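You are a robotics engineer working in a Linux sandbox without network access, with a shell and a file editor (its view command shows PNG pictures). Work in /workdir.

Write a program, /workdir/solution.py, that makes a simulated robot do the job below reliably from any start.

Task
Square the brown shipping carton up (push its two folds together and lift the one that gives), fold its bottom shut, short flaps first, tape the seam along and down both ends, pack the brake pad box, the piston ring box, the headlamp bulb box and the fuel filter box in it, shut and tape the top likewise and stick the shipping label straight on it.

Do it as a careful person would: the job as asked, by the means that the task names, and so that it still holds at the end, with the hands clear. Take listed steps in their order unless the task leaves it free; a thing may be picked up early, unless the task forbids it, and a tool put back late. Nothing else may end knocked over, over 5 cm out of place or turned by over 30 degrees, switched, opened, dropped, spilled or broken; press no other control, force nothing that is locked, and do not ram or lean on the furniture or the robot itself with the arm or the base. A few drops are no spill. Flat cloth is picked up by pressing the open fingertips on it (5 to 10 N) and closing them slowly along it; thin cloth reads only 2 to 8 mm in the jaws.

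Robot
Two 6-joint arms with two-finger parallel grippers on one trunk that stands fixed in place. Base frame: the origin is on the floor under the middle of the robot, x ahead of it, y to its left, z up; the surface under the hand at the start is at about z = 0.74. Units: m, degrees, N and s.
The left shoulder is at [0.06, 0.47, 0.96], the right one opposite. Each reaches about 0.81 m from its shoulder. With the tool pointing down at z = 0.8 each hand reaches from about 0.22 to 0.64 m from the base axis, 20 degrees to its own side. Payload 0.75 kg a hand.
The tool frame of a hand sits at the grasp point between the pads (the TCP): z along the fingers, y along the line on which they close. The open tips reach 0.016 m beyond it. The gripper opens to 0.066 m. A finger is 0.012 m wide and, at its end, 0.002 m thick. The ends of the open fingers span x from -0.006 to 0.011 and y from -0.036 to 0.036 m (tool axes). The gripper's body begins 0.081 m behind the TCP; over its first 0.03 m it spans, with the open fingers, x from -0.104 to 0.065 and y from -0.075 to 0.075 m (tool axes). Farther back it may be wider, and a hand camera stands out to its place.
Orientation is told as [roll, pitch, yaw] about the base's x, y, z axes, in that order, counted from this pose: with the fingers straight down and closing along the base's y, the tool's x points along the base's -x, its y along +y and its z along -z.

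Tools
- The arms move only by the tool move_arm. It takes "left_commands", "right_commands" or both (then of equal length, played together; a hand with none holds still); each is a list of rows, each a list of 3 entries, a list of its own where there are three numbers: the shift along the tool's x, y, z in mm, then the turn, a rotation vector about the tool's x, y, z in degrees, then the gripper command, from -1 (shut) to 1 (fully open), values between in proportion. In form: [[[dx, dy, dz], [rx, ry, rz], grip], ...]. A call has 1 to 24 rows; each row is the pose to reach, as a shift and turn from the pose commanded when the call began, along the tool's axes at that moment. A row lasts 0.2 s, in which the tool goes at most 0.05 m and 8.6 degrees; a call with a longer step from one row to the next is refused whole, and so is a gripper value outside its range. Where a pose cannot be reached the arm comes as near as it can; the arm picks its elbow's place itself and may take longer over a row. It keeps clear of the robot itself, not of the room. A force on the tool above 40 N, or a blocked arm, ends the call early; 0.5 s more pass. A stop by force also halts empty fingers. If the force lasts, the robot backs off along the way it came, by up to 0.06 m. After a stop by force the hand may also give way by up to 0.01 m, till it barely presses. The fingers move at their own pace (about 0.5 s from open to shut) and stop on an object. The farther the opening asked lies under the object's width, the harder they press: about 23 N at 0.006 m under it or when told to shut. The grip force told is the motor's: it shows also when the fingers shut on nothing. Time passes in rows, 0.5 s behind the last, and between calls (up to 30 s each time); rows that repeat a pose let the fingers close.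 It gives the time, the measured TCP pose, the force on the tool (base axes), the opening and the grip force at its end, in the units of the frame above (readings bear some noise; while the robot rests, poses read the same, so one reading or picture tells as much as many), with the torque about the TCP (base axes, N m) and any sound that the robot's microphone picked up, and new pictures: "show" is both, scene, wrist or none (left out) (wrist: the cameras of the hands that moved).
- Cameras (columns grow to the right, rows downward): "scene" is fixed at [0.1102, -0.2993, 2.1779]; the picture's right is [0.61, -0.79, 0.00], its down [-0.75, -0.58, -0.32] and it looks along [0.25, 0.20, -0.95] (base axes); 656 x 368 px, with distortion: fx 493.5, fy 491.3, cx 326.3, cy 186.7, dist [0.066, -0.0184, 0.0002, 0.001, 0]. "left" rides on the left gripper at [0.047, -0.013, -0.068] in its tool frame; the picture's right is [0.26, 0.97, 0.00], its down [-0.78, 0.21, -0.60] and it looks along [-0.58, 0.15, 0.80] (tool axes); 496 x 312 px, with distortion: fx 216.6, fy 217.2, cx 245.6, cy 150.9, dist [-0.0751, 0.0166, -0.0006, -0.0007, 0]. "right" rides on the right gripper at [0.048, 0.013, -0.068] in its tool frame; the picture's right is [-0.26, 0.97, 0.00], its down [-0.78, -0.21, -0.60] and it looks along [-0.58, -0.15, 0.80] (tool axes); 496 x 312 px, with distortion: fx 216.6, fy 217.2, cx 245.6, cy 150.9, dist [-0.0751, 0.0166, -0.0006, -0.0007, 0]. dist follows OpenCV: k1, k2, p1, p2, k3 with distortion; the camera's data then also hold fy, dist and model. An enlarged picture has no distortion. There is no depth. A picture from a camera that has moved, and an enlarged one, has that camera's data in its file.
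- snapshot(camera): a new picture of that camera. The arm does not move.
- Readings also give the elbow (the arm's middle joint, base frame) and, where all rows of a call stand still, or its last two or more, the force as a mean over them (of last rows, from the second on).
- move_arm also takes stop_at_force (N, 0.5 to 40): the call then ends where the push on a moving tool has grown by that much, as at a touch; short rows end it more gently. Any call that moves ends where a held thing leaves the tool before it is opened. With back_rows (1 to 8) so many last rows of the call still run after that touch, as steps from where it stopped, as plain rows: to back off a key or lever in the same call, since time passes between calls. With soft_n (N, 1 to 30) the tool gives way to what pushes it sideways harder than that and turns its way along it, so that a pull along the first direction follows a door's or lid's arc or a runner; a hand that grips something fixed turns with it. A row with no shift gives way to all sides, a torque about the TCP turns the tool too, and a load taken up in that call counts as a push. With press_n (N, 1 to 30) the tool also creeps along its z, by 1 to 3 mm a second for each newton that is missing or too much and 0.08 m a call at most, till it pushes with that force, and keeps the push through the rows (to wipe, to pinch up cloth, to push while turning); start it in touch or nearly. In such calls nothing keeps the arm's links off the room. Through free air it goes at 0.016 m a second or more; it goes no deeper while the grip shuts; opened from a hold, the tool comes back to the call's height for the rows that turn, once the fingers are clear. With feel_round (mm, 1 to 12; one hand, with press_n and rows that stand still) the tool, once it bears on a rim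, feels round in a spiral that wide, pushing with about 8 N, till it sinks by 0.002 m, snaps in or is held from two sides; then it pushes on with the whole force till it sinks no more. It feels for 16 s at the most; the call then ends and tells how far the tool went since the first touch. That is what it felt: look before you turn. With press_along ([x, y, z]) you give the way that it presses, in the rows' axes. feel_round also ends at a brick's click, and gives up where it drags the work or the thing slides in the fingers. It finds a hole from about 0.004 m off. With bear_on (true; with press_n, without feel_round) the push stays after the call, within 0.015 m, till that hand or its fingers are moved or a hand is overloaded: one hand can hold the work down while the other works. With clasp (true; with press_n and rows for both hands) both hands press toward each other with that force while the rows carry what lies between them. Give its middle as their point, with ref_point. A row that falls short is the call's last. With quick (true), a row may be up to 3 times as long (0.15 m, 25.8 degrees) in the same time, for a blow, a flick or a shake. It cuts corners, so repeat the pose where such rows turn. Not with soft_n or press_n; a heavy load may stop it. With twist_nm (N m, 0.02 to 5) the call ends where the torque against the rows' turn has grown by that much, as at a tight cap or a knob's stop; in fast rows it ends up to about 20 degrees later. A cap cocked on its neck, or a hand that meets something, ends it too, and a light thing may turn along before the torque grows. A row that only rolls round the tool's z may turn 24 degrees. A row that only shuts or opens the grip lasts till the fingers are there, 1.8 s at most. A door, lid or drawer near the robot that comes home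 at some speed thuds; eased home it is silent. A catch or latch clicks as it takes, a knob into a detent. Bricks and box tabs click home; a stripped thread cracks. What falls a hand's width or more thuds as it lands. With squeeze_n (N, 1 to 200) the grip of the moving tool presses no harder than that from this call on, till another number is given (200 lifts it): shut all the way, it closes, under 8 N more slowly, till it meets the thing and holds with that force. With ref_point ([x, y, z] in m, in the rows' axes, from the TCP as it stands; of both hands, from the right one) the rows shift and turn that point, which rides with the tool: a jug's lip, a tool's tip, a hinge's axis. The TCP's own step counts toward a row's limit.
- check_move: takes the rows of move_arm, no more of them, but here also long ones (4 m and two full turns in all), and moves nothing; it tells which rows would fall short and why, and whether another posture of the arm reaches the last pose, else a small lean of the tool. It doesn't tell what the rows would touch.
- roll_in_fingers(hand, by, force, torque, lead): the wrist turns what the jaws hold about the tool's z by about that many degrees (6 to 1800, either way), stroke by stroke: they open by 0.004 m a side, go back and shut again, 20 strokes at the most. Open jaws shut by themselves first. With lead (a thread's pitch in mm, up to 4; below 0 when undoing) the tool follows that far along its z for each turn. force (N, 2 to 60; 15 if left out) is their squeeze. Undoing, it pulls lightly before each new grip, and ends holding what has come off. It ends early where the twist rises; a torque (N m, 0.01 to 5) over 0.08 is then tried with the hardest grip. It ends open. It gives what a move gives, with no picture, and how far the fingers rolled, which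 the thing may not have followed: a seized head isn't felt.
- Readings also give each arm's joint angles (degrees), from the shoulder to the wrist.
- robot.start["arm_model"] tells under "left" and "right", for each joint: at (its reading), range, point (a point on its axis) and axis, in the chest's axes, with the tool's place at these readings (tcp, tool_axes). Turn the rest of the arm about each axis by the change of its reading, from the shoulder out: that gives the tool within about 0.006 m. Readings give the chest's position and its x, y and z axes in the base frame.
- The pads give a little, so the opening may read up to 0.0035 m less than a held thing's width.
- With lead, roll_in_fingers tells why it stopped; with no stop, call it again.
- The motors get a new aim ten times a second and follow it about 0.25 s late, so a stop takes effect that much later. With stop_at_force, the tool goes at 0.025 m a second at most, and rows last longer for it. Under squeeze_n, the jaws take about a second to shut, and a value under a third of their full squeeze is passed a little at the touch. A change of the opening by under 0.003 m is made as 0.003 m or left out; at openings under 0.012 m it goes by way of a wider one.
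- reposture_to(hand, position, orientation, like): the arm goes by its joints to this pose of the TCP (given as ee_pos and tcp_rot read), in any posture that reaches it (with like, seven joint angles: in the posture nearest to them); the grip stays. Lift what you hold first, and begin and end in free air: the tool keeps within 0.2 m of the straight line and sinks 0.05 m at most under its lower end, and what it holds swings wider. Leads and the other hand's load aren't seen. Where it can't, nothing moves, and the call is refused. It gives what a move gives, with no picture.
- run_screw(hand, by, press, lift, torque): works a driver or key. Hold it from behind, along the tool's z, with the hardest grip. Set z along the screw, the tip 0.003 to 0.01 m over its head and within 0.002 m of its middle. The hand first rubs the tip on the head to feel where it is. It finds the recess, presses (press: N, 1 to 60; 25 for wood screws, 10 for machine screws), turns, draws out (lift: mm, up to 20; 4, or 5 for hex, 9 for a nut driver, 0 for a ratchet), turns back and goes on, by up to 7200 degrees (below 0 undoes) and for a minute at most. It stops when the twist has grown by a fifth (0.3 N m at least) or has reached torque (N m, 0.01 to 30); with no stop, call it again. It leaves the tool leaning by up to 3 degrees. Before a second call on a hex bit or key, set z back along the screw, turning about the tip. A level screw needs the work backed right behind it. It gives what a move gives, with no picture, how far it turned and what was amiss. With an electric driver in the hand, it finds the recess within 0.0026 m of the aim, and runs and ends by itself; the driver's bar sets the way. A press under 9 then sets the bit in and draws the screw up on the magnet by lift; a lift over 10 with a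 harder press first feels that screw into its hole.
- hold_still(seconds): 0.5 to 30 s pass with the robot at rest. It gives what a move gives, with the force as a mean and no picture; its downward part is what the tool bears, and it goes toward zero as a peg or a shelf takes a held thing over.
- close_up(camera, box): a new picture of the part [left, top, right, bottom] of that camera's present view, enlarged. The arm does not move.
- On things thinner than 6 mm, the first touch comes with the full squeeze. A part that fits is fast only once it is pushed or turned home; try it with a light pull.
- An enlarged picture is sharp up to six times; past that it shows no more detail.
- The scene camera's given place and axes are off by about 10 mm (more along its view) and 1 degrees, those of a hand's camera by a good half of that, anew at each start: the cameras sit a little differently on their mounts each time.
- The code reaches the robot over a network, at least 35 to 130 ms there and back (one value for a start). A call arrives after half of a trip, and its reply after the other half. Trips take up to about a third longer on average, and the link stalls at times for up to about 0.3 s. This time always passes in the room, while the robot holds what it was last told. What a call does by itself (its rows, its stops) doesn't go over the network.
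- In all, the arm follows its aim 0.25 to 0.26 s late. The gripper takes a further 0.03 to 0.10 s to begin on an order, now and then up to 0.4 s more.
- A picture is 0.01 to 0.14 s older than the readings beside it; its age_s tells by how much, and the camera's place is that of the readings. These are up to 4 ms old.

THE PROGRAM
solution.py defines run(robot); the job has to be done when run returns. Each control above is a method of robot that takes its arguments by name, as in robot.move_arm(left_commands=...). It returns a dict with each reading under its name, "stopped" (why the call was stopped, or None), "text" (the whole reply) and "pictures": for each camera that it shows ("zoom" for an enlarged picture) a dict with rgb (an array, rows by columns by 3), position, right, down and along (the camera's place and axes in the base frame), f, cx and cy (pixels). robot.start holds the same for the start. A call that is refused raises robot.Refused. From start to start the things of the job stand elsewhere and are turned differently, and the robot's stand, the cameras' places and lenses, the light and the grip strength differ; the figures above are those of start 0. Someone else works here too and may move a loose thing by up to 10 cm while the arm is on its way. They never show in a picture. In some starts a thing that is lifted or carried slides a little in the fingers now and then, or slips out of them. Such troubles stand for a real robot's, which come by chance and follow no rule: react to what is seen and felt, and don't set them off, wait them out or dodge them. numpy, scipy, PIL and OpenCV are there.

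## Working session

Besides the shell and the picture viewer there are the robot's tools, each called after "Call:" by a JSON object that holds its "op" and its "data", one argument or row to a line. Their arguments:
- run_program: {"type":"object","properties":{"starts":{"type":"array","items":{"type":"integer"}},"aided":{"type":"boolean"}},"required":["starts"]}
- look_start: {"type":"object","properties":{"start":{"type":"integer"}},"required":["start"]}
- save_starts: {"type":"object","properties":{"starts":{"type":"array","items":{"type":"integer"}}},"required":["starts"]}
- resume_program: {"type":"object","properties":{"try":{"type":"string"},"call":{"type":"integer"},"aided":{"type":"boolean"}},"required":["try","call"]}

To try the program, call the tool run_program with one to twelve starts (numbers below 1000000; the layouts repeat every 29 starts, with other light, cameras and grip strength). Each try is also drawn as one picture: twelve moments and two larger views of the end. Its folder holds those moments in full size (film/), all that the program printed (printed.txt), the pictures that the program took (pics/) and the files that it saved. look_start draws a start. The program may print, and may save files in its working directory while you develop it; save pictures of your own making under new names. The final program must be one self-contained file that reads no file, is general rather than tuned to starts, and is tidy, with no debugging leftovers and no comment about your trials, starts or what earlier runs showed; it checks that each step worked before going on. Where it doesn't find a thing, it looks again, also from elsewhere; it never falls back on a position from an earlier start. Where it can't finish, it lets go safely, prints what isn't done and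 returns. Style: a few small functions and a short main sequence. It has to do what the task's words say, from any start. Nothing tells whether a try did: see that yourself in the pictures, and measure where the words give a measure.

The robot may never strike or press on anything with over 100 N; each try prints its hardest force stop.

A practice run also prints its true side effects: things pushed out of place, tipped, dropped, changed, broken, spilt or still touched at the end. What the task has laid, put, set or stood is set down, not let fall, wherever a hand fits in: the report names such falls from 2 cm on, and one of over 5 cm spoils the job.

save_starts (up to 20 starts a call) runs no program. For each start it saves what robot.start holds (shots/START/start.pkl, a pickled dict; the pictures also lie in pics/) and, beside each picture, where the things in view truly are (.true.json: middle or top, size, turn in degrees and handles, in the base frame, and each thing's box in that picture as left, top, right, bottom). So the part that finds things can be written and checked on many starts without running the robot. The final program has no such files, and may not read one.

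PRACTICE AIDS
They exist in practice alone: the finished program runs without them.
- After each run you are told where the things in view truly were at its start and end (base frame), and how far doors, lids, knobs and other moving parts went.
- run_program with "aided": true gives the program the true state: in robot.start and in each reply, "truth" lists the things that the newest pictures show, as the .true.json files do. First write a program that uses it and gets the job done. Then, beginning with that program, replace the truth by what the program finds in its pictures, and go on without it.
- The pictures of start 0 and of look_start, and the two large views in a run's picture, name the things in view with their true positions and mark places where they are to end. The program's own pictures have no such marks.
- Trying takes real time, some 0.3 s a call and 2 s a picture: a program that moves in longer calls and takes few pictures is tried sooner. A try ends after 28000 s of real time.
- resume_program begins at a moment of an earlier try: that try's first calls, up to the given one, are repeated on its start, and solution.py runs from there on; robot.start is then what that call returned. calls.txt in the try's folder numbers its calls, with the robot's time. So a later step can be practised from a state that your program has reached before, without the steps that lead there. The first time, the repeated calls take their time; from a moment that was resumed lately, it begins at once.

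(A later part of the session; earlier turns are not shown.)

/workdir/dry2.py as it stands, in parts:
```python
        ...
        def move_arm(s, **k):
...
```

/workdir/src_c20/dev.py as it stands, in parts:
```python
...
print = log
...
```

```bash
cd /workdir && ls runs/184_start1009 | head -20; for s in 1009 315 305; do echo == $s; f=$(ls runs/184_start$s/*.txt runs/184_start$s/*.log 2>/dev/null); grep -h " w[0-9]* want\|FAR" $f | awk '{print}' | sed -e 's/carton.*tilt [0-9.]*?*//' | cut -c1-130 | head -44; done
```

```text
calls.txt
film
film.png
log.txt
pics
printed.txt
solution.py
state.pkl
== 1009
  FAR (0.366,0.061) az 49 sh 88 R [-10 -65  60] RF [-1. -0. 29.]
   w0 want 22 read [-101   -4   28] d 35 F [-14. -10.  -1.]  roller [-136   14   18] 
   w1 want 8 read [-95   1  11] d 41 F [-14. -10.  -2.]  roller [-135   22    0] 
   w2 want -6 read [-94   4  -4] d 42 F [-14. -10.  -2.]  roller [-134   24  -15] 
   w3 want -6 read [-94   3  -4] d 42 F [-7. -4. -5.]  roller [-134   24  -15] 
   w4 want 1 read [-94   3  -1] d 42 F [-4.  1. -9.]  roller [-135   25  -13] 
   w5 want 8 read [-94   2   9] d 42 F [-4.  1. -8.]  roller [-136   23   -2] 
   w6 want 15 read [-94   2  15] d 42 F [-5.  1. -7.]  roller [-136   23    4] 
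   w7 want 22 read [-93   1  24] d 43 F [-5.  0. -7.]  roller [-136   23   13] 
   w8 want 29 read [-93   2  28] d 43 F [-4.  1. -8.]  roller [-134   22   18] 
   w9 want 36 read [-93   1  38] d 43 F [-3.  3. -8.]  roller [-136   23   26] 
   w10 want 43 read [-93   2  44] d 43 F [-4.  3. -7.]  roller [-135   24   33] 
   w11 want 50 read [-93   2  52] d 43 F [-1.  2. -8.]  roller [-136   23   40] 
   w12 want 57 read [-92   2  59] d 44 F [-2.  3. -8.]  roller [-135   24   48] 
   w13 want 64 read [-78  -2  76] d 58 F [ 3.  5. -9.]  roller [-77  22  75] 
  FAR (0.371,0.057) az 49 sh 88 R [-10 -64  60] RF [-1. -0. 30.]
   w0 want 22 read [-112    5   24] d 24 F [-14. -10.  -0.]  roller [-134  -10   21] 
   w1 want 8 read [-111    9    9] d 25 F [-14. -10.  -1.]  roller [-136   -4    6] rip
   w2 want -6 read [-110   12   -5] d 26 F [-14. -10.  -2.]  roller [-135   -3   -8] 
   w3 want -6 read [-110   12   -6] d 26 F [-12.  -8.  -2.]  roller [-135   -3   -8] 
   w4 want 1 read [-110   12   -4] d 26 F [-6. -1. -8.]  roller [-136   -1   -8] 
   w5 want 8 read [-111   11    9] d 25 F [-7.  1. -7.]  roller [-135   -4    5] 
   w6 want 15 read [-111   11   17] d 25 F [-5.  1. -9.]  roller [-135   -4   13] rip
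   w7 want 22 read [-111   11   24] d 25 F [-2.  2. -9.]  roller [-135   -4   21] 
   w8 want 29 read [-111   10   34] d 25 F [-2.  4. -8.]  roller [-134   -6   32] 
   w9 want 36 read [-111   11   36] d 25 F [-4.  3. -8.]  roller [-135   -4   33] 
   w10 want 43 read [-111   13   43] d 25 F [-3.  2. -8.]  roller [-135   -3   40] rip
   w11 want 50 read [-109   11   58] d 27 F [-1.  5. -6.]  roller [-132   -3   55] rip
   w12 want 57 read [-104   10   63] d 32 F [ 1.  5. -6.]  roller [-128   -6   61] 
   w13 want 64 read [-74   4  70] d 62 F [ 5.  5. -9.]  roller [-76  -9  74] 
== 315
  FAR (0.417,0.007) az 50 sh 89 R [-10 -64  59] RF [ 0. -0. 31.]
   w0 want 22 read [-108   -4   19] d 28 F [-16. -14.   0.]  roller [-135    5    9] 
   w1 want 8 read [-105   -2   23] d 31 F [  4.  10. -10.]  roller [-134    9   14] 
   w2 want -6 read [-105    1    0] d 31 F [-10.  -5.  -1.]  roller [-134   11   -9] 
   w3 want -6 read [-104    2   -7] d 32 F [-12.  -8.   0.]  roller [-134   12  -17] 
   w4 want 1 read [-103    3   -4] d 33 F [ 0.  7. -8.]  roller [-133   15  -12] 
   w5 want 8 read [-102    4   -1] d 34 F [-16. -13.  -2.]  roller [-136   16  -12] 
   w6 want 15 read [-101    3   15] d 35 F [-1.  5. -9.]  roller [-134   16    4] 
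   w7 want 22 read [-103    3   15] d 33 F [-18. -14.  -1.]  roller [-136   14    5] 
   w8 want 29 read [-102    3   31] d 34 F [-2.  3. -9.]  roller [-134   14   21] 
   w9 want 36 read [-102    3   32] d 34 F [-17. -14.   1.]  roller [-135   16   22] 
   w10 want 43 read [-102    3   43] d 34 F [-16. -13.   2.]  roller [-136   15   32] 
   w11 want 50 read [-102    2   52] d 34 F [-2.  3. -9.]  roller [-136   15   42] 
   w12 want 57 read [-102    3   56] d 34 F [-17. -14.   1.]  roller [-134   14   46] 
   w13 want 64 read [-89  -2  74] d 47 F [-3. -0. -5.]  roller [-122   12   62] 
   w14 want 71 read [-63  -7  73] d 73 F [-10. -14.   1.]  roller [-61  10  68] 
  FAR (0.419,0.004) az 50 sh 89 R [-10 -65  60] RF [ 0. -1. 29.]
   w0 want 22 read [-111    5   30] d 25 F [-3.  4. -8.]  roller [-135   -8   28] 
   w1 want 8 read [-111    7   28] d 25 F [ 3. 11. -9.]  roller [-136   -5   22] 
   w2 want -6 read [-111   10    5] d 25 F [-6.  0. -1.]  roller [-134   -4    1] rip
   w3 want -6 read [-111   11  -10] d 25 F [-11.  -6.  -1.]  roller [-135   -1  -16] 
   w4 want 1 read [-112   14  -15] d 24 F [-16. -15.  -2.]  roller [-136    2  -20] 
   w5 want 8 read [-111   13   12] d 25 F [-2.  2. -6.]  roller [-135    1    6] 
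   w6 want 15 read [-111   13    4] d 25 F [-17. -15.  -0.]  roller [-134    1   -1] 
   w7 want 22 read [-110   12   16] d 26 F [-14. -10.  -3.]  roller [-135   -2   11] 
   w8 want 29 read [-110   11   31] d 26 F [-3.  2. -9.]  roller [-136   -2   28] rip
   w9 want 36 read [-111   11   33] d 25 F [-17. -14.   1.]  roller [-136   -2   28] 
   w10 want 43 read [-111   12   43] d 25 F [ -4.   1. -10.]  roller [-134   -1   39] rip
   w11 want 50 read [-110   12   50] d 26 F [-17. -14.   2.]  roller [-136   -2   46] 
   w12 want 57 read [-107    9   63] d 29 F [-15. -12.   4.]  roller [-122   -4   65] rip
   w13 want 64 read [-69  -1  74] d 67 F [-3. -4. -4.]  roller [-71 -10  72] 
== 305
  FAR (0.340,-0.033) az 39 sh 88 R [-10 -63  59] RF [-0.  0. 29.]
   w0 want 22 read [-123   -2   23] d 13 F [-9. -6.  0.]  roller [-135    4   16] 
   w1 want 8 read [-120    1   13] d 16 F [ 6. 12. -9.]  roller [-135    3    5] 
   w2 want -6 read [-120    3  -13] d 16 F [-11.  -9.  -0.]  roller [-134    4  -21] 
   w3 want -6 read [-118    4  -13] d 18 F [-1.  2. -8.]  roller [-134    6  -21] 
   w4 want 1 read [-118    1   12] d 18 F [-4. -0. -2.]  roller [-134    2    3] 
   w5 want 8 read [-118    1   11] d 18 F [ 0.  5. -5.]  roller [-134    2    3] 
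   w6 want 15 read [-117    4   11] d 19 F [ 2.  7. -9.]  roller [-134    4    3] 
   w7 want 22 read [-117    4    8] d 19 F [-14. -15.   1.]  roller [-135    4   -1] 
   w8 want 29 read [-115    4   19] d 21 F [-6. -5. -7.]  roller [-136    5    9] 
   w9 want 36 read [-115    1   36] d 21 F [-11. -12.  -1.]  roller [-135    2   27] 
   w10 want 43 read [-115    2   45] d 21 F [-15. -16.   2.]  roller [-136    3   37] 
   w11 want 50 read [-115    3   54] d 21 F [-1.  2. -9.]  roller [-135    4   45] 
   w12 want 57 read [-115    2   54] d 21 F [-12. -13.  -0.]  roller [-134    3   46] 
   w13 want 64 read [-114    4   58] d 22 F [-8. -7. -4.]  roller [-134    5   50] 
   w14 want 71 read [-93  -5  79] d 43 F [ -7. -10.  -1.]  roller [-96  -4  75] rip
  FAR (0.343,-0.035) az 40 sh 88 R [-11 -64  59] RF [ 0.  0. 29.]
   w0 want 22 read [-97   5  18] d 39 F [-18. -14.   0.]  roller [-137  -14    8] 
   w1 want 8 read [-93   9   8] d 43 F [-17. -14.  -0.]  roller [-137   -7   -5] 
   w2 want -6 read [-90   9  -4] d 46 F [-17. -13.  -1.]  roller [-136   -8  -18] 
   w3 want -6 read [-90  11  -6] d 46 F [-17. -13.  -1.]  roller [-136   -3  -20] 
   w4 want 1 read [-88  13  -5] d 48 F [-9. -3. -8.]  roller [-136   -4  -20] 
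   w5 want 8 read [-87  12  17] d 49 F [-2.  7. -8.]  roller [-134   -6    4] 
   w6 want 15 read [-87  12  19] d 49 F [-3.  6. -9.]  roller [-135   -4    5] 
   w7 want 22 read [-87  11  17] d 49 F [-15. -11.  -2.]  roller [-136   -5    2] 
   w8 want 29 read [-87  13  27] d 49 F [-4.  3. -8.]  roller [-135   -4   14] 
   w9 want 36 read [-87  12  33] d 49 F [-17. -13.  -0.]  roller [-136   -4   20] 
   w10 want 43 read [-87  10  43] d 49 F [-16. -13.   0.]  roller [-134   -6   31] 
   w11 want 50 read [-86  11  47] d 50 F [-11.  -6.  -6.]  roller [-135   -3   34] 
   w12 want 57 read [-86  12  58] d 50 F [-16. -12.  -0.]  roller [-134   -5   46] 
   w13 want 64 read [-75   8  78] d 61 F [-4. -0. -2.]  roller [-118   -2   65] 
   w14 want 71 read [-34   2  75] d 102 F [ -9. -14.   2.]  roller [-34  -1  74] 
```

```bash
cd /workdir && cat runs/183_start1009/printed.txt | cut -c1-200 | head -30; wc -l runs/183_start1009/calls.txt; sed -n '400,404p' runs/183_start1009/calls.txt | cut -c1-300; grep -c rip runs/183_start1009/calls.txt; sed -n 180,239p src/dev.py; sed -n '/^def bear_on/,/^def grasp/p' src/job.py; grep -n "FACE\|GUN_\|MOST_GIVE\|STIFFNESS" src/things.py src/core.py | head -20
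```

```text
Trouble in trying to square the carton up: the folds did not give
Trouble in trying to square the carton up: the folds did not give
Trouble in trying to square the carton up: the folds did not give
Trouble in trying to square the carton up: stopped in row 6 (right hand): the arm was blocked (hand on something outside); the commanded pose is now the measured one
Trouble in trying to take the tape gun: stopped in row 6 (left hand): the held thing left the tool; the commanded pose is now the measured one
Trouble in trying to shut and tape the carton: the tape did not take
Trouble in trying to take the tape gun: stopped in row 8 (left hand): the held thing left the tool; the commanded pose is now the measured one
Trouble in trying to take the tape gun: stopped in row 3 (left hand): the held thing left the tool; the commanded pose is now the measured one
Trouble in trying to shut and tape the carton: the tape did not take
Trouble in trying to take the tape gun: the fingers missed it
Trouble in trying to shut and tape the carton: it found no way there; nothing moved
Stopped: stopped (left hand): the held thing left the tool; the commanded pose is now the measured one. Not done: shut and tape the bottom, tip it over, stand it top up, spread the long top flaps, pac
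790 runs/183_start1009/calls.txt
400 830.6 s move_arm
401 831.8 s move_arm
402 832.5 s move_arm
403 833.3 s move_arm
404 834.1 s move_arm
0
    if 'DRY' in globals(): return
    arms.robot.snapshot(camera='scene'); c = true_carton(job.carton.based); S = inv(c.level); r = arms.reading
    hands = [f'{h[0].upper()} {(at(S, arms.pose(h)[:3, 3]) * 1000).round().astype(int)} F{(S[:3, :3] @ r[h + "_ft_force"]).round().astype(int)} g{arms.opening(h) * 1000:.0f} T{1000 * arms.trail(h):.0f}/{1000 * (arms.aim[h] - arms.read_pose(h))[2, 3]:.0f}' for h in SIDE]
    now = show(c); same = now == DEV.get('shown'); DEV['shown'] = now
    hands = [t for h, t in zip(SIDE, hands) if DEV.get(h) is None or norm(DEV[h] - arms.pose(h)[:3, 3]) > .002]; DEV.update({h: arms.pose(h)[:3, 3] for h in SIDE})
    if DEV['step'] == 'lay_tape': hands = []
    log(' ', DEV['n'], tag, *hands, '' if same else now, changed(inside_text(c)) if DEV['step'] == 'pack' else '', *([DEV['extra'](arms, c)] if DEV.get('extra') else []))

def gun_extra(arms, c):
    if arms.opening(LEFT) > .05 or arms.opening(LEFT) < .01 or 'red tape gun' not in FRESH: return ''
    G = inv(c.frame) @ true_gun(-arms.pose(LEFT)[:3, 1]); x = G[:3, 0]; H = inv(true_gun(-arms.pose(LEFT)[:3, 1])) @ arms.pose(LEFT)
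    h = ' '.join(l[7:] for l in arms.reading['text'].splitlines() if l.startswith('heard'))
    E = at(inv(c.frame) @ arms.pose(LEFT), arms.tool[LEFT])
    return f'GUN {(G[:3, 3] * 1000).round().astype(int)} est {(E * 1000).round().astype(int)} lean {np.degrees(np.arctan2(-x[0], -x[2])):.0f} side {np.degrees(np.arcsin(-x[1])):.0f} piv {np.degrees(np.arctan2(H[0, 2], -H[2, 2])):.0f} tw {np.degrees(np.arcsin(H[1, 2])):.0f} F{(c.frame[:3, :3].T @ arms.reading["left_ft_force"]).round().astype(int)} d{(arms.aimed_joints(LEFT) - arms.joints(LEFT)).round().astype(int)} {h}'
def label_extra(arms, c):
    l = FRESH.get('shipping label')
    return l and f"LABEL {(at(inv(c.frame), l['centre']) * 1000).round().astype(int)} yaw {wrapped(l['yaw'] + 90 - c.az, 180):.0f} tilt {l['tilt']}"
DEV['extra'] = lambda arms, c: (label_extra if 'label' in DEV['step'] else gun_extra)(arms, c)

_play = Arms.play
def play(s, rows, **o):
    if DEV['step'] not in VERBOSE or 'DRY' in globals(): return _play(s, rows, **o)
    n = len(next(iter(rows.values())))
    for k in range(0, n, CHUNK):
        try: _play(s, {h: f[k:k + CHUNK] for h, f in rows.items()}, **o)
        finally:
            if not DEV.get('quiet'): probe(s)
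Arms.play = play
_reach = Arms.reach
def reach(s, *a, **k):
    DEV['quiet'] = True
    try: _reach(s, *a, **k)
    finally: DEV['quiet'] = False
    if DEV['step'] in VERBOSE: probe(s, 'reached')
Arms.reach = reach
_swing = Arms.swing
def swing(s, *a, **k):
    DEV['quiet'] = True
    try: _swing(s, *a, **k)
    finally: DEV['quiet'] = False
Arms.swing = swing

def run(robot):
    robot = Spy(robot); job = DEV['job'] = Job(robot); first = 0
    if 'STATE' in globals():
        st = min(pickle.loads(base64.b64decode(STATE)), key=lambda s: sum(norm(s['q'][h] - s['arms']['offsets'][h] - job.arms.joints(h)) for h in SIDE)); first = st['k']; DEV['n'] += st['n']; globals()['LAST'] = st['last']
        job.__dict__.update(st['job']); job.arms.__dict__.update(st['arms']); TRUTH.update({**st['truth'], **TRUTH})
        if job.carton: job.carton = Carton(**job.carton); job.expect()
        job.bare = []; job.sight.__dict__.update(st['sight']); st['gauge'] is None or DEV.update(gauge=st['gauge'])
    for k, step in list(enumerate([s for _, s in STEPS] + [None]))[first:]:
        j = {a: b for a, b in job.__dict__.items() if a not in ('arms', 'sight', 'bare')}
        if job.carton: j['carton'] = dict(job.carton.__dict__)
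        with open('state.pkl', 'ab') as f: pickle.dump(dict(k=k, n=DEV['n'], gauge=DEV.get('gauge'), job=j, truth=dict(TRUTH), q={h: job.arms.joints(h) for h in SIDE}, arms={a: b for a, b in job.arms.__dict__.items() if a not in ('robot', 'reading')}, sight={a: b for a, b in job.sight.__dict__.items() if a not in ('robot', 'arms', 'whole')}), f)
        if step is None or k > LAST: break
        DEV['step'] = step.__name__; log(f'== {k} {step.__name__} {DEV["n"]} t={job.arms.reading["time_s"]:.0f}')
        try: step(job)
        except Exception: log(traceback.format_exc()[-400:] if not isinstance(sys.exc_info()[1], Trouble) else f'FAILED {sys.exc_info()[1]}'); break
        if step is pack and refresh(): log('  ', inside_text(true_carton(True)))
        if k == 0: log('   offsets', *(job.arms.offsets[h].round(1) for h in SIDE))
    log('== end call', DEV['n'], 't', job.arms.reading['time_s'])
def bear_on(arms, frame, force):
    height = max(arms.pose(RIGHT)[2, 3] - frame[2, 3], 0.016)
    arms.reach({RIGHT: shifted(frame, height * Z)}, 0.08, 0.004)
    arms.lag[RIGHT][2] = SAG
    arms.move({RIGHT: [shifted(frame, 0.01 * Z), arms.pushing(RIGHT, frame, -force * Z)]}, 0.04)


def spanning_seam(job):
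    return on_top(job, -0.067, 0.003, 40)


def beside_seam(job):
    return on_top(job, -0.01, -0.062)


def bend_shut(job):
    """Folds both long flaps down with fingertips that stand square enough to grip; the right hand then spans the seam."""
    arms, carton = job.arms, job.carton
    askew = azimuth(carton.point(0, 0, 0) - SHOULDER[LEFT]) + 24  # in line with the forearm the wrist would have to flip

    def hands(angle, off=0.003):
        radius, tilt = np.interp(angle, (50, 90), (0.066, 0.056)), np.interp(angle, (0, 60), (66, 42))
        ways = {LEFT: askew, RIGHT: carton.az + np.interp(angle, (20, 80), (72, 58))}
        return {hand: pose(carton.on_flap(flap, angle, radius, off), lean(ways[hand], tilt)) for hand, flap in LONG_FLAPS.items()}

    def pushes(angle, force):
        return {hand: folding(carton, flap, angle, force) for hand, flap in LONG_FLAPS.items()}

    start = min(*carton.flaps[2:], SPRUNG[LEFT_FLAP])
    angles = sweep(start, 90, 9)
    later = [{**hands(90), RIGHT: frame} for frame in (spanning_seam(job), beside_seam(job))]
    arms.grip({LEFT: SHUT, RIGHT: SHUT}, 1)
    come_down(job, [hands(start, 0.035), *map(hands, angles), *later], 0.08)
    for angle in angles:
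        arms.track(hands(angle), pushes(angle, np.interp(angle - start, (0, 30), (1, 4.5))), firm=False)
    last = hands(90)
    arms.track(last, pushes(90, 10))
    job.expect(flaps=(90, 90, 90, 90))
    arms.wait(4)
    arms.shift({RIGHT: 0.062 * Z}, 0.05)
    arms.grip({RIGHT: OPEN}, 1)
    bear_on(arms, spanning_seam(job), 12)
    arms.move({LEFT: [shifted(last[LEFT], 0.02 * Z), backed(last[LEFT], 0.12)]})


def shut_and_hold(job):
    job.look(replace(job.carton, flaps=SPRUNG), loose=LONG_FLAPS.values())
    bend_shut(job)
    view = next(job.views(*job.carton.bounds(), [LEFT]))
    (carton, merit), (sprung, against) = (view.carton(replace(job.carton, flaps=(90, 90, 90, left)), reach=0.01)
                                          for left in (90, SPRUNG[LEFT_FLAP]))
    left_is_up = against > merit + 5 and sprung.flaps[LEFT_FLAP] < 62 and view.support(free_edge(sprung, LEFT_FLAP)) > 3
    if left_is_up or job.arms.pose(RIGHT)[2, 3] > carton.point(0, 0, FACE + 0.016)[2]:
        raise Trouble('a long flap is not down')
    if merit > 6 and apart(carton.level, job.carton.level)[0] < 0.015:
        job.expect(**vars(carton))


def steady(job):
    """Bears on the carton beside the seam with the right hand, so that the gun neither pushes it away nor tips it."""
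    job.arms.grip({RIGHT: SHUT}, 1)
    job.arms.travel(RIGHT, shifted(beside_seam(job), 0.04 * Z))
    bear_on(job.arms, beside_seam(job), 15)


def gun_at(job, along, up, tilt, across=0.0, side=0.0):
    """The left hand's pose for the gun's roller here on the carton, its handle tilted forward and to the left."""
    upright = np.column_stack([-Z, -X, Y])
    return job.carton.frame @ pose(vec(along, across, up), turn(Y, tilt) @ upright @ turn(Y, side)) @ GUN_HELD


def gun_grip(job):
    """The left hand's pose on the lying gun, leant off the carton as far as the hand's width calls for."""
    grip, room = job.gun @ GUN_GRIP, to_gun(job, job.carton.point(0.124, 0.089, 0))
    return turned(grip, grip[:3, 3], job.gun[:3, 0], -np.interp(room, (0.068, 0.096), (15, 0)))


def gun_way(job):
    """From above the gun's place to the carton's left side."""
    grip = gun_grip(job)
    return [shifted(grip, 0.13 * Z + 0.04 * job.gun[:3, 0]), pose(vec(*grip[:2, 3], 1.04), lean(0, 5, 180)),
            gun_at(job, 0.04, 0.1, 10, 0.18)]


def grasp(arms, hand, grip, look, height):
src/things.py:7:FLAP, FACE, FLOOR = 0.086, 0.053, -0.045
src/things.py:15:LABEL, FEEDER, GUN_LEVEL = vec(0.114, 0.076), TABLE + 0.084, TABLE + 0.038
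src/things.py:17:GUN_HANDLE = vec(-0.234, 0.035, 0)
src/things.py:18:GUN_GRIP = pose(vec(-0.184, 0.035, -0.018), lean(0, 10, 180))
src/things.py:19:GUN_HELD = pose(vec(-0.188, 0.035, -0.014), lean(0, 45.5, 180))  # lifted, it swings until the handle rests on the hand
src/things.py:37:        height = 0.004 + 0.085 * np.sin(np.radians(self.shear)) if self.lying else FACE if self.based else 0.137
src/things.py:71:        top = FACE + (0 if min(self.flaps) > 85 else FLAP)
src/things.py:72:        bottom = FACE + (0 if self.based else FLAP)
src/core.py:117:STIFFNESS = vec(80, 210, 210, 25, 80, 8)  # N m per radian
src/core.py:118:SAG, MOST_GIVE = 0.006, 0.075
src/core.py:392:        give = np.cross(axes, at(frame, self.tool[hand]) - points) @ force / STIFFNESS
src/core.py:393:        give *= min(1, MOST_GIVE / (norm(give @ levers) + 1e-9))
```

```bash
cd /workdir && grep -l "take the tape gun: stopped" runs/*/log.txt runs/*/printed.txt 2>/dev/null | head -20; grep -l "did not take" runs/*/log.txt runs/*/printed.txt 2>/dev/null | tail -12; ls runs/183_start1009/film | head -20; ls runs/183_start1009/pics | grep png | tail -40 | tr '\n' ' '
```

```text
runs/158_start164/log.txt
runs/183_start1009/printed.txt
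runs/123_start15/log.txt
runs/151_start58/log.txt
runs/158_start158/log.txt
runs/158_start163/log.txt
runs/158_start164/log.txt
runs/179_start305/log.txt
runs/180_start308/log.txt
runs/180_start310/log.txt
runs/180_start315/log.txt
runs/165_start1001/printed.txt
runs/183_start1009/printed.txt
runs/183_start1014/printed.txt
00_0s.png
01_48s.png
02_101s.png
03_146s.png
04_230s.png
05_329s.png
06_508s.png
07_705s.png
08_871s.png
09_1021s.png
10_1256s.png
11_1442s.png
384_zoom.png 385_zoom.png 396_zoom.png 424_zoom.png 425_zoom.png 430_left.png 434_left.png 555_zoom.png 556_zoom.png 562_left.png 568_right.png 575_zoom.png 579_left.png 584_left.png 594_zoom.png 600_left.png 604_left.png 654_zoom.png 655_zoom.png 659_left.png 663_right.png 673_zoom.png 677_left.png 681_left.png 688_zoom.png 693_left.png 697_left.png 709_zoom.png 714_left.png 719_left.png 773_zoom.png 774_zoom.png 778_left.png 783_right.png 791_zoom.png 798_left.png 802_left.png 810_zoom.png 814_left.png 818_left.png 
```

View /workdir/runs/183_start1009/film.png

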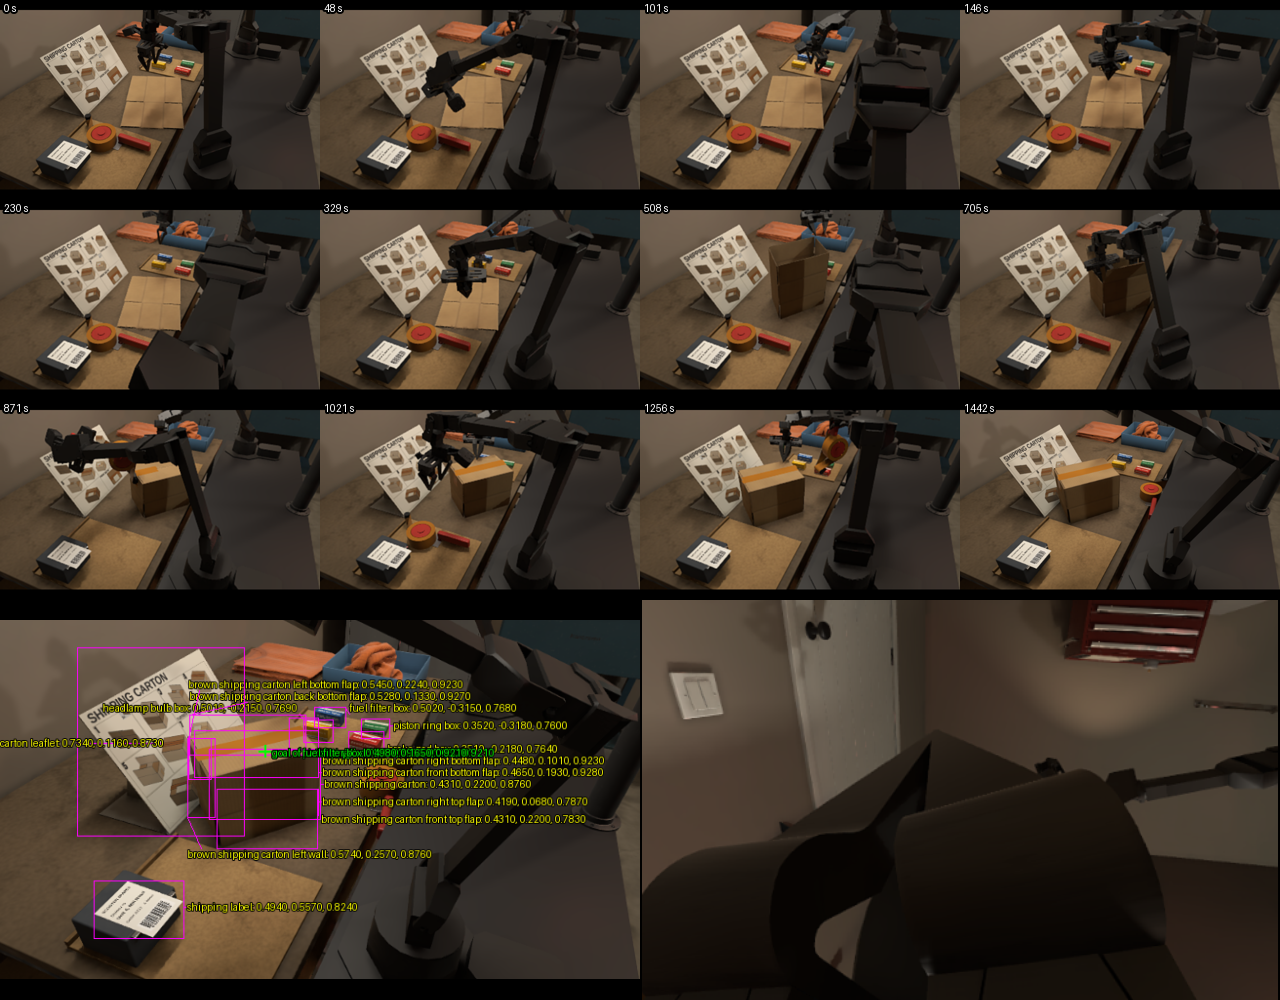

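```bash
cd /workdir && grep -n -A14 -B6 "take the tape gun: stopped" runs/158_start164/log.txt | cut -c1-220 | head -70; for r in 179_start305 180_start308 180_start310 180_start315; do echo == $r; grep -n -B7 -A2 "did not take" runs/$r/log.txt | cut -c1-200 | head -24; done
```

```text
19-== 4 fold_short_flaps 158 t=347
20-  189 (0.341,0.019) az 43 sh 89 fl [ 69   1 -19 -25] m 54 
21-  219 (0.339,0.016) az 43 sh 89 fl [ 68  63 -19 -25] m 59 
22-  248 (0.338,0.016) az 43 sh 88 fl [ 95  91 -19 -25] m 63 
23-== 5 shut_and_tape 248 t=487
24-   NOTE 312 stopped in row 10 (left hand): the held thing left the tool; the commanded pose is now the measured one
25:Trouble in trying to take the tape gun: stopped in row 10 (left hand): the held thing left the tool; the commanded pose is now the measured one
26-   NOTE 313 stopped in row 12 (left hand): the force on the tool changed by as much as was asked; the commanded pose now lies on the row's line, as far along as the tool got
27-  318 tape gun [357 198] 7 m 31 err [  7 -60   0] 7
28-Trouble in trying to take the tape gun: the fingers missed it
29-  340 tape gun [354 214] 2 m 31 err [-3  9  0] -4
30-   NOTE 451 stopped in row 12 (left hand): the force on the tool passed its limit at 40 N (the readings are from after the stop); the commanded pose is now the measured one
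31-   NOTE 452 stopped in row 16 (left hand): the force on the tool passed its limit at 40 N (the readings are from after the stop); the commanded pose is now the measured one
32-   held  [ 1 -2  8] f5 [-1 -4  6] f7 [ 2 10 10] f5
33-Trouble in trying to shut and tape the carton: stopped in row 16 (left hand): the force on the tool passed its limit at 40 N (the readings are from after the stop); the commanded pose is now the measured one
34-   NOTE 453 stopped in row 4 (left hand): the force on the tool changed by as much as was asked; the commanded pose now lies on the row's line, as far along as the tool got
35-  460 (0.384,0.030) az 35 sh 88 m 43 
36-   BARE tape [41 42 43 45 46 49] [44 42 41] [61 61 61 62 61 61] [1 3 2]
37-  479 tape gun [381 190] -9 m 29 err [ 2 -9  0] 1
38-   NOTE 495 stopped in row 2 (left hand): the force on the tool passed its limit at 43 N (the readings are from after the stop); the commanded pose is now the measured one
39:Trouble in trying to take the tape gun: stopped in row 2 (left hand): the force on the tool passed its limit at 43 N (the readings are from after the stop); the commanded pose is now the measured one
40-Trouble in trying to take the tape gun: the fingers missed it
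41-  523 tape gun [382 206] -13 m 29 err [3 7 0] -4
42-   NOTE 532 left hand out of reach, approached as far as the arm can: row 1 (row 1: joint 6 at its end (1 is at the shoulder); short by 0.012 m and 1.0 degrees)
43-   NOTE 536 left hand out of reach, approached as far as the arm can: row 4 (row 4: joint 6 at its end (1 is at the shoulder); short by 0.007 m and 1.0 degrees)
44-   NOTE 575 left hand out of reach, approached as far as the arm can: row 13 (row 13: the arm is stretched; short by 0.006 m and 0.0 degrees)
45-   held 
46-Trouble in trying to shut and tape the carton: the tape did not take
47-  590 (0.470,-0.013) az 9 sh 88 m 37 
48-   BARE tape [55 56 57 58 60 61] [0 0 0] [59 60 60 60 59 57] [1 0 0]
49-  609 tape gun [387 220] -20 m 29 err [ 175  349 -366] 65
50-   NOTE 630 left hand out of reach, approached as far as the arm can: row 4 (row 4: joint 4 at its end (1 is at the shoulder); short by 0.012 m and 3.0 degrees)
51-   NOTE 631 left hand out of reach, approached as far as the arm can: row 14 (row 14: joint 5 at its end (1 is at the shoulder); short by 0.016 m and 5.0 degrees)
52-   REFUSED 632 reposture_to it found no way there; nothing moved
53-   NOTE 633 left hand out of reach, approached as far as the arm can: row 1 (row 1: joint 5 at its end (1 is at the shoulder); short by 0.008 m and 3.0 degrees)
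== 179_start305
18-== 4 fold_short_flaps 155 t=332
19-  186 (0.340,-0.039) az 39 sh 91 fl [ 66   1 -23 -24] m 73 
20-  214 (0.341,-0.037) az 39 sh 90 fl [ 66  67 -23 -24] m 66 
21-  243 (0.341,-0.038) az 39 sh 89 fl [ 92  98 -23 -24] m 62 
22-== 5 shut_and_tape 243 t=462
23-   shut merits [8, 8] -1.9 height 6 F 19.2
24-   held 
25:Trouble in trying to shut and tape the carton: the tape did not take
26-  350 (0.342,-0.038) az 40 sh 88 fl [90 92 55 55] m 48 
27-   shut merits [12, 11] -1.4 height 6 F 19.0
--
57-  930 (0.341,-0.037) az 37 sh 92 based fl [ 68  67 -24 -23] m 68 
58-  962 (0.340,-0.036) az 37 sh 92 based fl [ 91  97 -24 -23] m 61 
59-== 11 shut_and_tape 962 t=1493
60-   shut merits [18, 13] -1.6 height 6 F 21.5
61-  1003 tape gun [331 195] 5 m 28 err [-1  2  0] 1
62-   NOTE 1130 stopped in row 3 (left hand): the force on the tool passed its limit at 40 N (the readings are from after the stop); the commanded pose is now the measured one
63-   held  [ 1 -1 10] f5 [3 0 4] f7 [-1  4  0] f8
64:Trouble in trying to shut and tape the carton: the tape did not take
65-  1146 (0.340,-0.037) az 37 sh 92 based m 35 
66-   BARE tape [39 37 35 30 25 23] [52 48 47] [59 59 60 60 60 60] [ 2  3 32]
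== 180_start308
21-== 4 fold_short_flaps 161 t=341
22-  193 (0.344,0.007) az 41 sh 89 fl [ 68  -1 -23 -25] m 61 
23-  222 (0.346,0.010) az 41 sh 88 fl [ 68  63 -23 -25] m 56 
24-  248 (0.344,0.010) az 42 sh 88 fl [ 96 106 -24 -24] m 55 
25-== 5 shut_and_tape 248 t=482
26-   shut merits [12, 18] -1.5 height 5 F 21.0
27-   held 
28:Trouble in trying to shut and tape the carton: the tape did not take
29-  355 (0.346,0.008) az 41 sh 88 fl [90 92 55 55] m 54 
30-   shut merits [12, 19] -1.7 height 6 F 20.7
== 180_start310
19-== 4 fold_short_flaps 163 t=354
20-  193 (0.375,0.059) az 48 sh 88 fl [ 67   0 -25 -23] m 56 
21-  221 (0.376,0.061) az 47 sh 88 fl [ 67  67 -25 -23] m 55 
22-  249 (0.375,0.062) az 48 sh 88 fl [ 97 106 -26 -23] m 54 
23-== 5 shut_and_tape 249 t=489
24-   shut merits [11, 18] -1.5 height 4 F 19.9
25-   held  [-8  1 27] ASIDE+18 f5
26:Trouble in trying to shut and tape the carton: the tape did not take
27-  389 (0.376,0.060) az 47 sh 88 m 19 
28-   BARE tape [ 1 45 46 43 41 36] [2 2 1] [1 1 1 1 1 1] [3 3 1]
== 180_start315
51-   NOTE 804 right hand out of reach, approached as far as the arm can: row 2 (row 2: joint 6 at its end (1 is at the shoulder); short by 0.019 m and 0.0 degrees)
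52-   NOTE 811 right hand out of reach, approached as far as the arm can: row 1 (row 1: joint 6 at its end (1 is at the shoulder); short by 0.006 m and 1.0 degrees)
53-  823 (0.419,-0.004) az 46 sh 92 based fl [ 67  68 -24 -22] m 64 
54-  854 (0.420,-0.004) az 46 sh 92 based fl [ 93  95 -24 -22] m 62 
55-== 11 shut_and_tape 854 t=1418
56-   shut merits [21, 11] -1.7 height 7 F 22.3
57-   held  [5 0 2] f5 [ 6  2 -4] f8.5
58:Trouble in trying to shut and tape the carton: the tape did not take
59-  1008 (0.419,-0.004) az 47 sh 92 based m 25 
60-   BARE tape [ 1 48 52 50 49 45] [40 35 36] [0 1 1 1 1 1] [ 4  4 33]
```

```bash
cd /workdir && cat > solution.py <<'E'
def run(robot):
    def say(tag, r):
        print(tag, r['right_ee_pos'], r['right_ft_force'], '|', r['left_ee_pos'], r['left_ft_force'], r['stopped'])
        return r
    def rows(total, n, g=-1):
        return [[[0, 0, total * (k + 1) / n], [0, 0, 0], g] for k in range(n)]
    r = robot.start
    r = say('down', robot.move_arm(right_commands=rows(1000 * (r['right_ee_pos'][2] - 0.80), 8), left_commands=rows(1000 * (r['left_ee_pos'][2] - 0.80), 8)))
    r = say('press', robot.move_arm(right_commands=rows(62, 12)))
    r = say('still', robot.hold_still(seconds=1))
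    for k in range(4):
        r = say('left', robot.move_arm(left_commands=rows(50, 12)))
        if r['stopped']:
            break
    r = say('still', robot.hold_still(seconds=1))
    r = say('zero', robot.move_arm(right_commands=rows(0, 3)))
    r = say('up40', robot.move_arm(right_commands=rows(-40, 4)))
E
```

```text
(no output)
```

Call:
{"op": "run_program", "data": {
  "starts": [0],
  "aided": true
}}

```text
start 0: the program ran to its end; ended at 15 s after 8 calls; force stops 2, the hardest at 44 N; side effects: spares carton front bottom is still touched; picture: runs/185_start0/film.png
truly, at the start (base frame, m): brake pad box middle [0.385, -0.308, 0.764], turned -11.0 degrees; brown shipping carton inside top [0.425, 0.125, 0.828], turned -90.0 degrees; piston ring box middle [0.372, -0.407, 0.76], turned -4.0 degrees; headlamp bulb box middle [0.534, -0.327, 0.769], turned -6.0 degrees; fuel filter box middle [0.521, -0.426, 0.768], turned -9.0 degrees; shipping label middle [0.555, 0.522, 0.824], turned -90.0 degrees; brown shipping carton left bottom flap middle [0.38, 0.16, 0.749], turned to 0.0 degrees (shut 90.0, open 0.0); brown shipping carton front bottom flap middle [0.376, 0.125, 0.742], turned to 0.0 degrees (shut 90.0, open 0.0); brown shipping carton left wall middle [0.47, 0.16, 0.749], turned to 2.0 degrees (shut 90.0, open 0.0); brown shipping carton back bottom flap middle [0.376, -0.045, 0.752], turned to 0.0 degrees (shut 90.0, open 0.0); brown shipping carton back wall middle [0.47, -0.045, 0.752], turned to 178.0 degrees (shut 90.0, open 0.0); brown shipping carton left top flap middle [0.56, 0.16, 0.749], turned to 0.0 degrees (shut 90.0, open 0.0); brown shipping carton front top flap middle [0.564, 0.125, 0.742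], turned to 0.0 degrees (shut 90.0, open 0.0); brown shipping carton back top flap middle [0.564, -0.045, 0.752], turned to 0.0 degrees (shut 90.0, open 0.0); spares board middle [0.463, -0.368, 0.75], turned -97.0 degrees; red tape gun middle [0.494, 0.375, 0.778], turned 0.0 degrees
truly, at the end (base frame, m): brake pad box middle [0.385, -0.308, 0.764], turned -11.0 degrees; brown shipping carton inside top [0.428, 0.122, 0.829], turned -90.0 degrees; piston ring box middle [0.372, -0.407, 0.76], turned -4.0 degrees; headlamp bulb box middle [0.534, -0.327, 0.769], turned -6.0 degrees; fuel filter box middle [0.521, -0.426, 0.768], turned -9.0 degrees; shipping label middle [0.555, 0.522, 0.824], turned -90.0 degrees; brown shipping carton front bottom flap middle [0.379, 0.122, 0.742], turned to -0.1 degrees (shut 90.0, open 0.0); brown shipping carton left bottom flap middle [0.382, 0.157, 0.748], turned to 0.4 degrees (shut 90.0, open 0.0); brown shipping carton right bottom flap middle [0.383, -0.083, 0.745], turned to -0.0 degrees (shut 90.0, open 0.0); brown shipping carton back bottom flap middle [0.379, -0.048, 0.752], turned to 0.0 degrees (shut 90.0, open 0.0); brown shipping carton left wall middle [0.472, 0.157, 0.749], turned to 2.0 degrees (shut 90.0, open 0.0); brown shipping carton back wall middle [0.473, -0.048, 0.752], turned to 178.0 degrees (shut 90.0, open 0.0); brown shipping carton front top flap middle [0.566, 0.122, 0.742], turned to 0.1 degrees (shut 90.0, open 0.0); brown shipping carton left top flap middle [0.562, 0.158, 0.749], turned to 0.0 degrees (shut 90.0, open 0.0); brown shipping carton back top flap middle [0.567, -0.047, 0.752], turned to 0.0 degrees (shut 90.0, open 0.0); spares board middle [0.463, -0.368, 0.75], turned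 -97.0 degrees
truly, parts that move: brown shipping carton left bottom flap turns from 90 (shut) to 0 (open) degrees: 0 at the start, 0 to 0.4 on the way, 0.4 at the end; brown shipping carton front bottom flap turns from 90 (shut) to 0 (open) degrees: 0 at the start, -0.1 to 0 on the way, -0.1 at the end; brown shipping carton left wall turns from 90 (shut) to 0 (open) degrees: 2 at the start, 2 to 2 on the way, 2 at the end; brown shipping carton back bottom flap turns from 90 (shut) to 0 (open) degrees: 0 at the start, 0 to 0 on the way, 0 at the end; brown shipping carton back wall turns from 90 (shut) to 0 (open) degrees: 178 at the start, 178 to 178 on the way, 178 at the end; brown shipping carton left top flap turns from 90 (shut) to 0 (open) degrees: 0 at the start, 0 to 0 on the way, 0 at the end; brown shipping carton front top flap turns from 90 (shut) to 0 (open) degrees: 0 at the start, 0 to 0.1 on the way, 0.1 at the end; brown shipping carton back top flap turns from 90 (shut) to 0 (open) degrees: 0 at the start, 0 to 0 on the way, 0 at the end
down [0.3229, -0.1426, 0.8057] [1.2, 0.4, 2.3] | [0.333, 0.1142, 0.8071] [0.7, -0.9, 2.6] None
press [0.3219, -0.1441, 0.7566] [-9.0, -13.4, 36.9] | [0.3326, 0.1151, 0.8045] [-0.4, -0.4, 2.3] None
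still [0.3219, -0.1446, 0.7567] [-7.2, -9.8, 24.8] | [0.3326, 0.1153, 0.8044] [-1.7, 2.6, 0.3] stopped (right hand): the force on the tool passed its limit at 44 N (the readings are from after the stop); the commanded pose is now the measured one
left [0.3215, -0.1442, 0.757] [0.1, 0.6, -0.2] | [0.3329, 0.1128, 0.7609] [-1.3, -0.2, 5.1] None
left [0.3214, -0.1441, 0.757] [0.4, 0.1, -0.4] | [0.3349, 0.109, 0.7609] [0.7, 0.3, -0.7] stopped in row 6 (left hand): the force on the tool passed its limit at 40 N (the readings are from after the stop); the commanded pose is now the measured one
still [0.3214, -0.1441, 0.757] [-1.1, -0.3, 0.2] | [0.3349, 0.1091, 0.7609] [0.5, -0.4, 0.7] None
zero [0.3214, -0.144, 0.757] [0.1, -1.1, 0.7] | [0.3348, 0.1092, 0.7609] [-0.2, -0.5, -0.8] None
up40 [0.3188, -0.1476, 0.7888] [0.1, 1.2, -4.2] | [0.3348, 0.1092, 0.7609] [0.2, -0.4, -0.4] None
```

```bash
cd /workdir && sed -i 's/rows(62, 12)/rows(53, 12)/' solution.py
```

```text
(no output)
```

Call:
{"op": "run_program", "data": {
  "starts": [0],
  "aided": true
}}

```text
start 0: the program ran to its end; ended at 15 s after 8 calls; force stops 1, the hardest at 44 N; side effects: spares carton front bottom is still touched; picture: runs/186_start0/film.png
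truly, at the start (base frame, m): brake pad box middle [0.385, -0.308, 0.764], turned -11.0 degrees; brown shipping carton inside top [0.425, 0.125, 0.828], turned -90.0 degrees; piston ring box middle [0.372, -0.407, 0.76], turned -4.0 degrees; headlamp bulb box middle [0.534, -0.327, 0.769], turned -6.0 degrees; fuel filter box middle [0.521, -0.426, 0.768], turned -9.0 degrees; shipping label middle [0.555, 0.522, 0.824], turned -90.0 degrees; brown shipping carton left bottom flap middle [0.38, 0.16, 0.749], turned to 0.0 degrees (shut 90.0, open 0.0); brown shipping carton front bottom flap middle [0.376, 0.125, 0.742], turned to 0.0 degrees (shut 90.0, open 0.0); brown shipping carton left wall middle [0.47, 0.16, 0.749], turned to 2.0 degrees (shut 90.0, open 0.0); brown shipping carton back bottom flap middle [0.376, -0.045, 0.752], turned to 0.0 degrees (shut 90.0, open 0.0); brown shipping carton back wall middle [0.47, -0.045, 0.752], turned to 178.0 degrees (shut 90.0, open 0.0); brown shipping carton left top flap middle [0.56, 0.16, 0.749], turned to 0.0 degrees (shut 90.0, open 0.0); brown shipping carton front top flap middle [0.564, 0.125, 0.742], turned to 0.0 degrees (shut 90.0, open 0.0); brown shipping carton back top flap middle [0.564, -0.045, 0.752], turned to 0.0 degrees (shut 90.0, open 0.0); spares board middle [0.463, -0.368, 0.75], turned -97.0 degrees; red tape gun middle [0.494, 0.375, 0.778], turned 0.0 degrees
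truly, at the end (base frame, m): brake pad box middle [0.385, -0.308, 0.764], turned -11.0 degrees; brown shipping carton inside top [0.429, 0.121, 0.829], turned -90.0 degrees; piston ring box middle [0.372, -0.407, 0.76], turned -4.0 degrees; headlamp bulb box middle [0.534, -0.327, 0.769], turned -6.0 degrees; fuel filter box middle [0.521, -0.426, 0.768], turned -9.0 degrees; shipping label middle [0.555, 0.522, 0.824], turned -90.0 degrees; brown shipping carton front bottom flap middle [0.379, 0.121, 0.742], turned to -0.1 degrees (shut 90.0, open 0.0); brown shipping carton left bottom flap middle [0.383, 0.156, 0.749], turned to 0.1 degrees (shut 90.0, open 0.0); brown shipping carton right bottom flap middle [0.383, -0.084, 0.745], turned to 0.0 degrees (shut 90.0, open 0.0); brown shipping carton back bottom flap middle [0.379, -0.049, 0.752], turned to 0.0 degrees (shut 90.0, open 0.0); brown shipping carton left wall middle [0.473, 0.156, 0.749], turned to 2.0 degrees (shut 90.0, open 0.0); brown shipping carton back wall middle [0.473, -0.049, 0.752], turned to 178.0 degrees (shut 90.0, open 0.0); brown shipping carton front top flap middle [0.567, 0.121, 0.742], turned to 0.0 degrees (shut 90.0, open 0.0); brown shipping carton left top flap middle [0.563, 0.156, 0.749], turned to 0.0 degrees (shut 90.0, open 0.0); brown shipping carton back top flap middle [0.567, -0.049, 0.752], turned to 0.0 degrees (shut 90.0, open 0.0); spares board middle [0.463, -0.368, 0.75], turned -97.0 degrees
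truly, parts that move: brown shipping carton left bottom flap turns from 90 (shut) to 0 (open) degrees: 0 at the start, 0 to 0.1 on the way, 0.1 at the end; brown shipping carton front bottom flap turns from 90 (shut) to 0 (open) degrees: 0 at the start, -0.1 to 0 on the way, -0.1 at the end; brown shipping carton left wall turns from 90 (shut) to 0 (open) degrees: 2 at the start, 2 to 2 on the way, 2 at the end; brown shipping carton back bottom flap turns from 90 (shut) to 0 (open) degrees: 0 at the start, 0 to 0 on the way, 0 at the end; brown shipping carton back wall turns from 90 (shut) to 0 (open) degrees: 178 at the start, 178 to 178 on the way, 178 at the end; brown shipping carton left top flap turns from 90 (shut) to 0 (open) degrees: 0 at the start, 0 to 0 on the way, 0 at the end; brown shipping carton front top flap turns from 90 (shut) to 0 (open) degrees: 0 at the start, 0 to 0 on the way, 0 at the end; brown shipping carton back top flap turns from 90 (shut) to 0 (open) degrees: 0 at the start, 0 to 0 on the way, 0 at the end
down [0.3231, -0.1424, 0.8054] [1.2, 0.4, 2.2] | [0.333, 0.1142, 0.8068] [0.7, -0.9, 2.5] None
press [0.3217, -0.144, 0.7566] [-2.6, -4.3, 15.8] | [0.333, 0.1147, 0.8053] [0.1, -1.8, 2.8] None
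still [0.3217, -0.144, 0.7566] [-4.2, -5.3, 18.1] | [0.3328, 0.115, 0.805] [0.1, -0.8, 2.1] None
left [0.3218, -0.144, 0.7565] [-3.2, -4.9, 15.5] | [0.3322, 0.1151, 0.7604] [-2.7, 4.0, 13.4] None
left [0.322, -0.1441, 0.7566] [-0.7, -1.7, 7.3] | [0.3353, 0.1096, 0.7605] [-1.4, 3.0, 13.2] stopped in row 6 (left hand): the force on the tool passed its limit at 44 N (the readings are from after the stop); the commanded pose is now the measured one
still [0.3218, -0.144, 0.7567] [-1.9, -1.1, 0.7] | [0.3353, 0.1106, 0.7608] [1.8, -2.7, 0.9] None
zero [0.3218, -0.144, 0.7568] [-0.3, -1.6, 0.7] | [0.3353, 0.1107, 0.7608] [1.7, -2.9, -1.0] None
up40 [0.3193, -0.1476, 0.7886] [0.2, 1.3, -4.2] | [0.3352, 0.1108, 0.7608] [1.9, -2.6, -0.8] None
```

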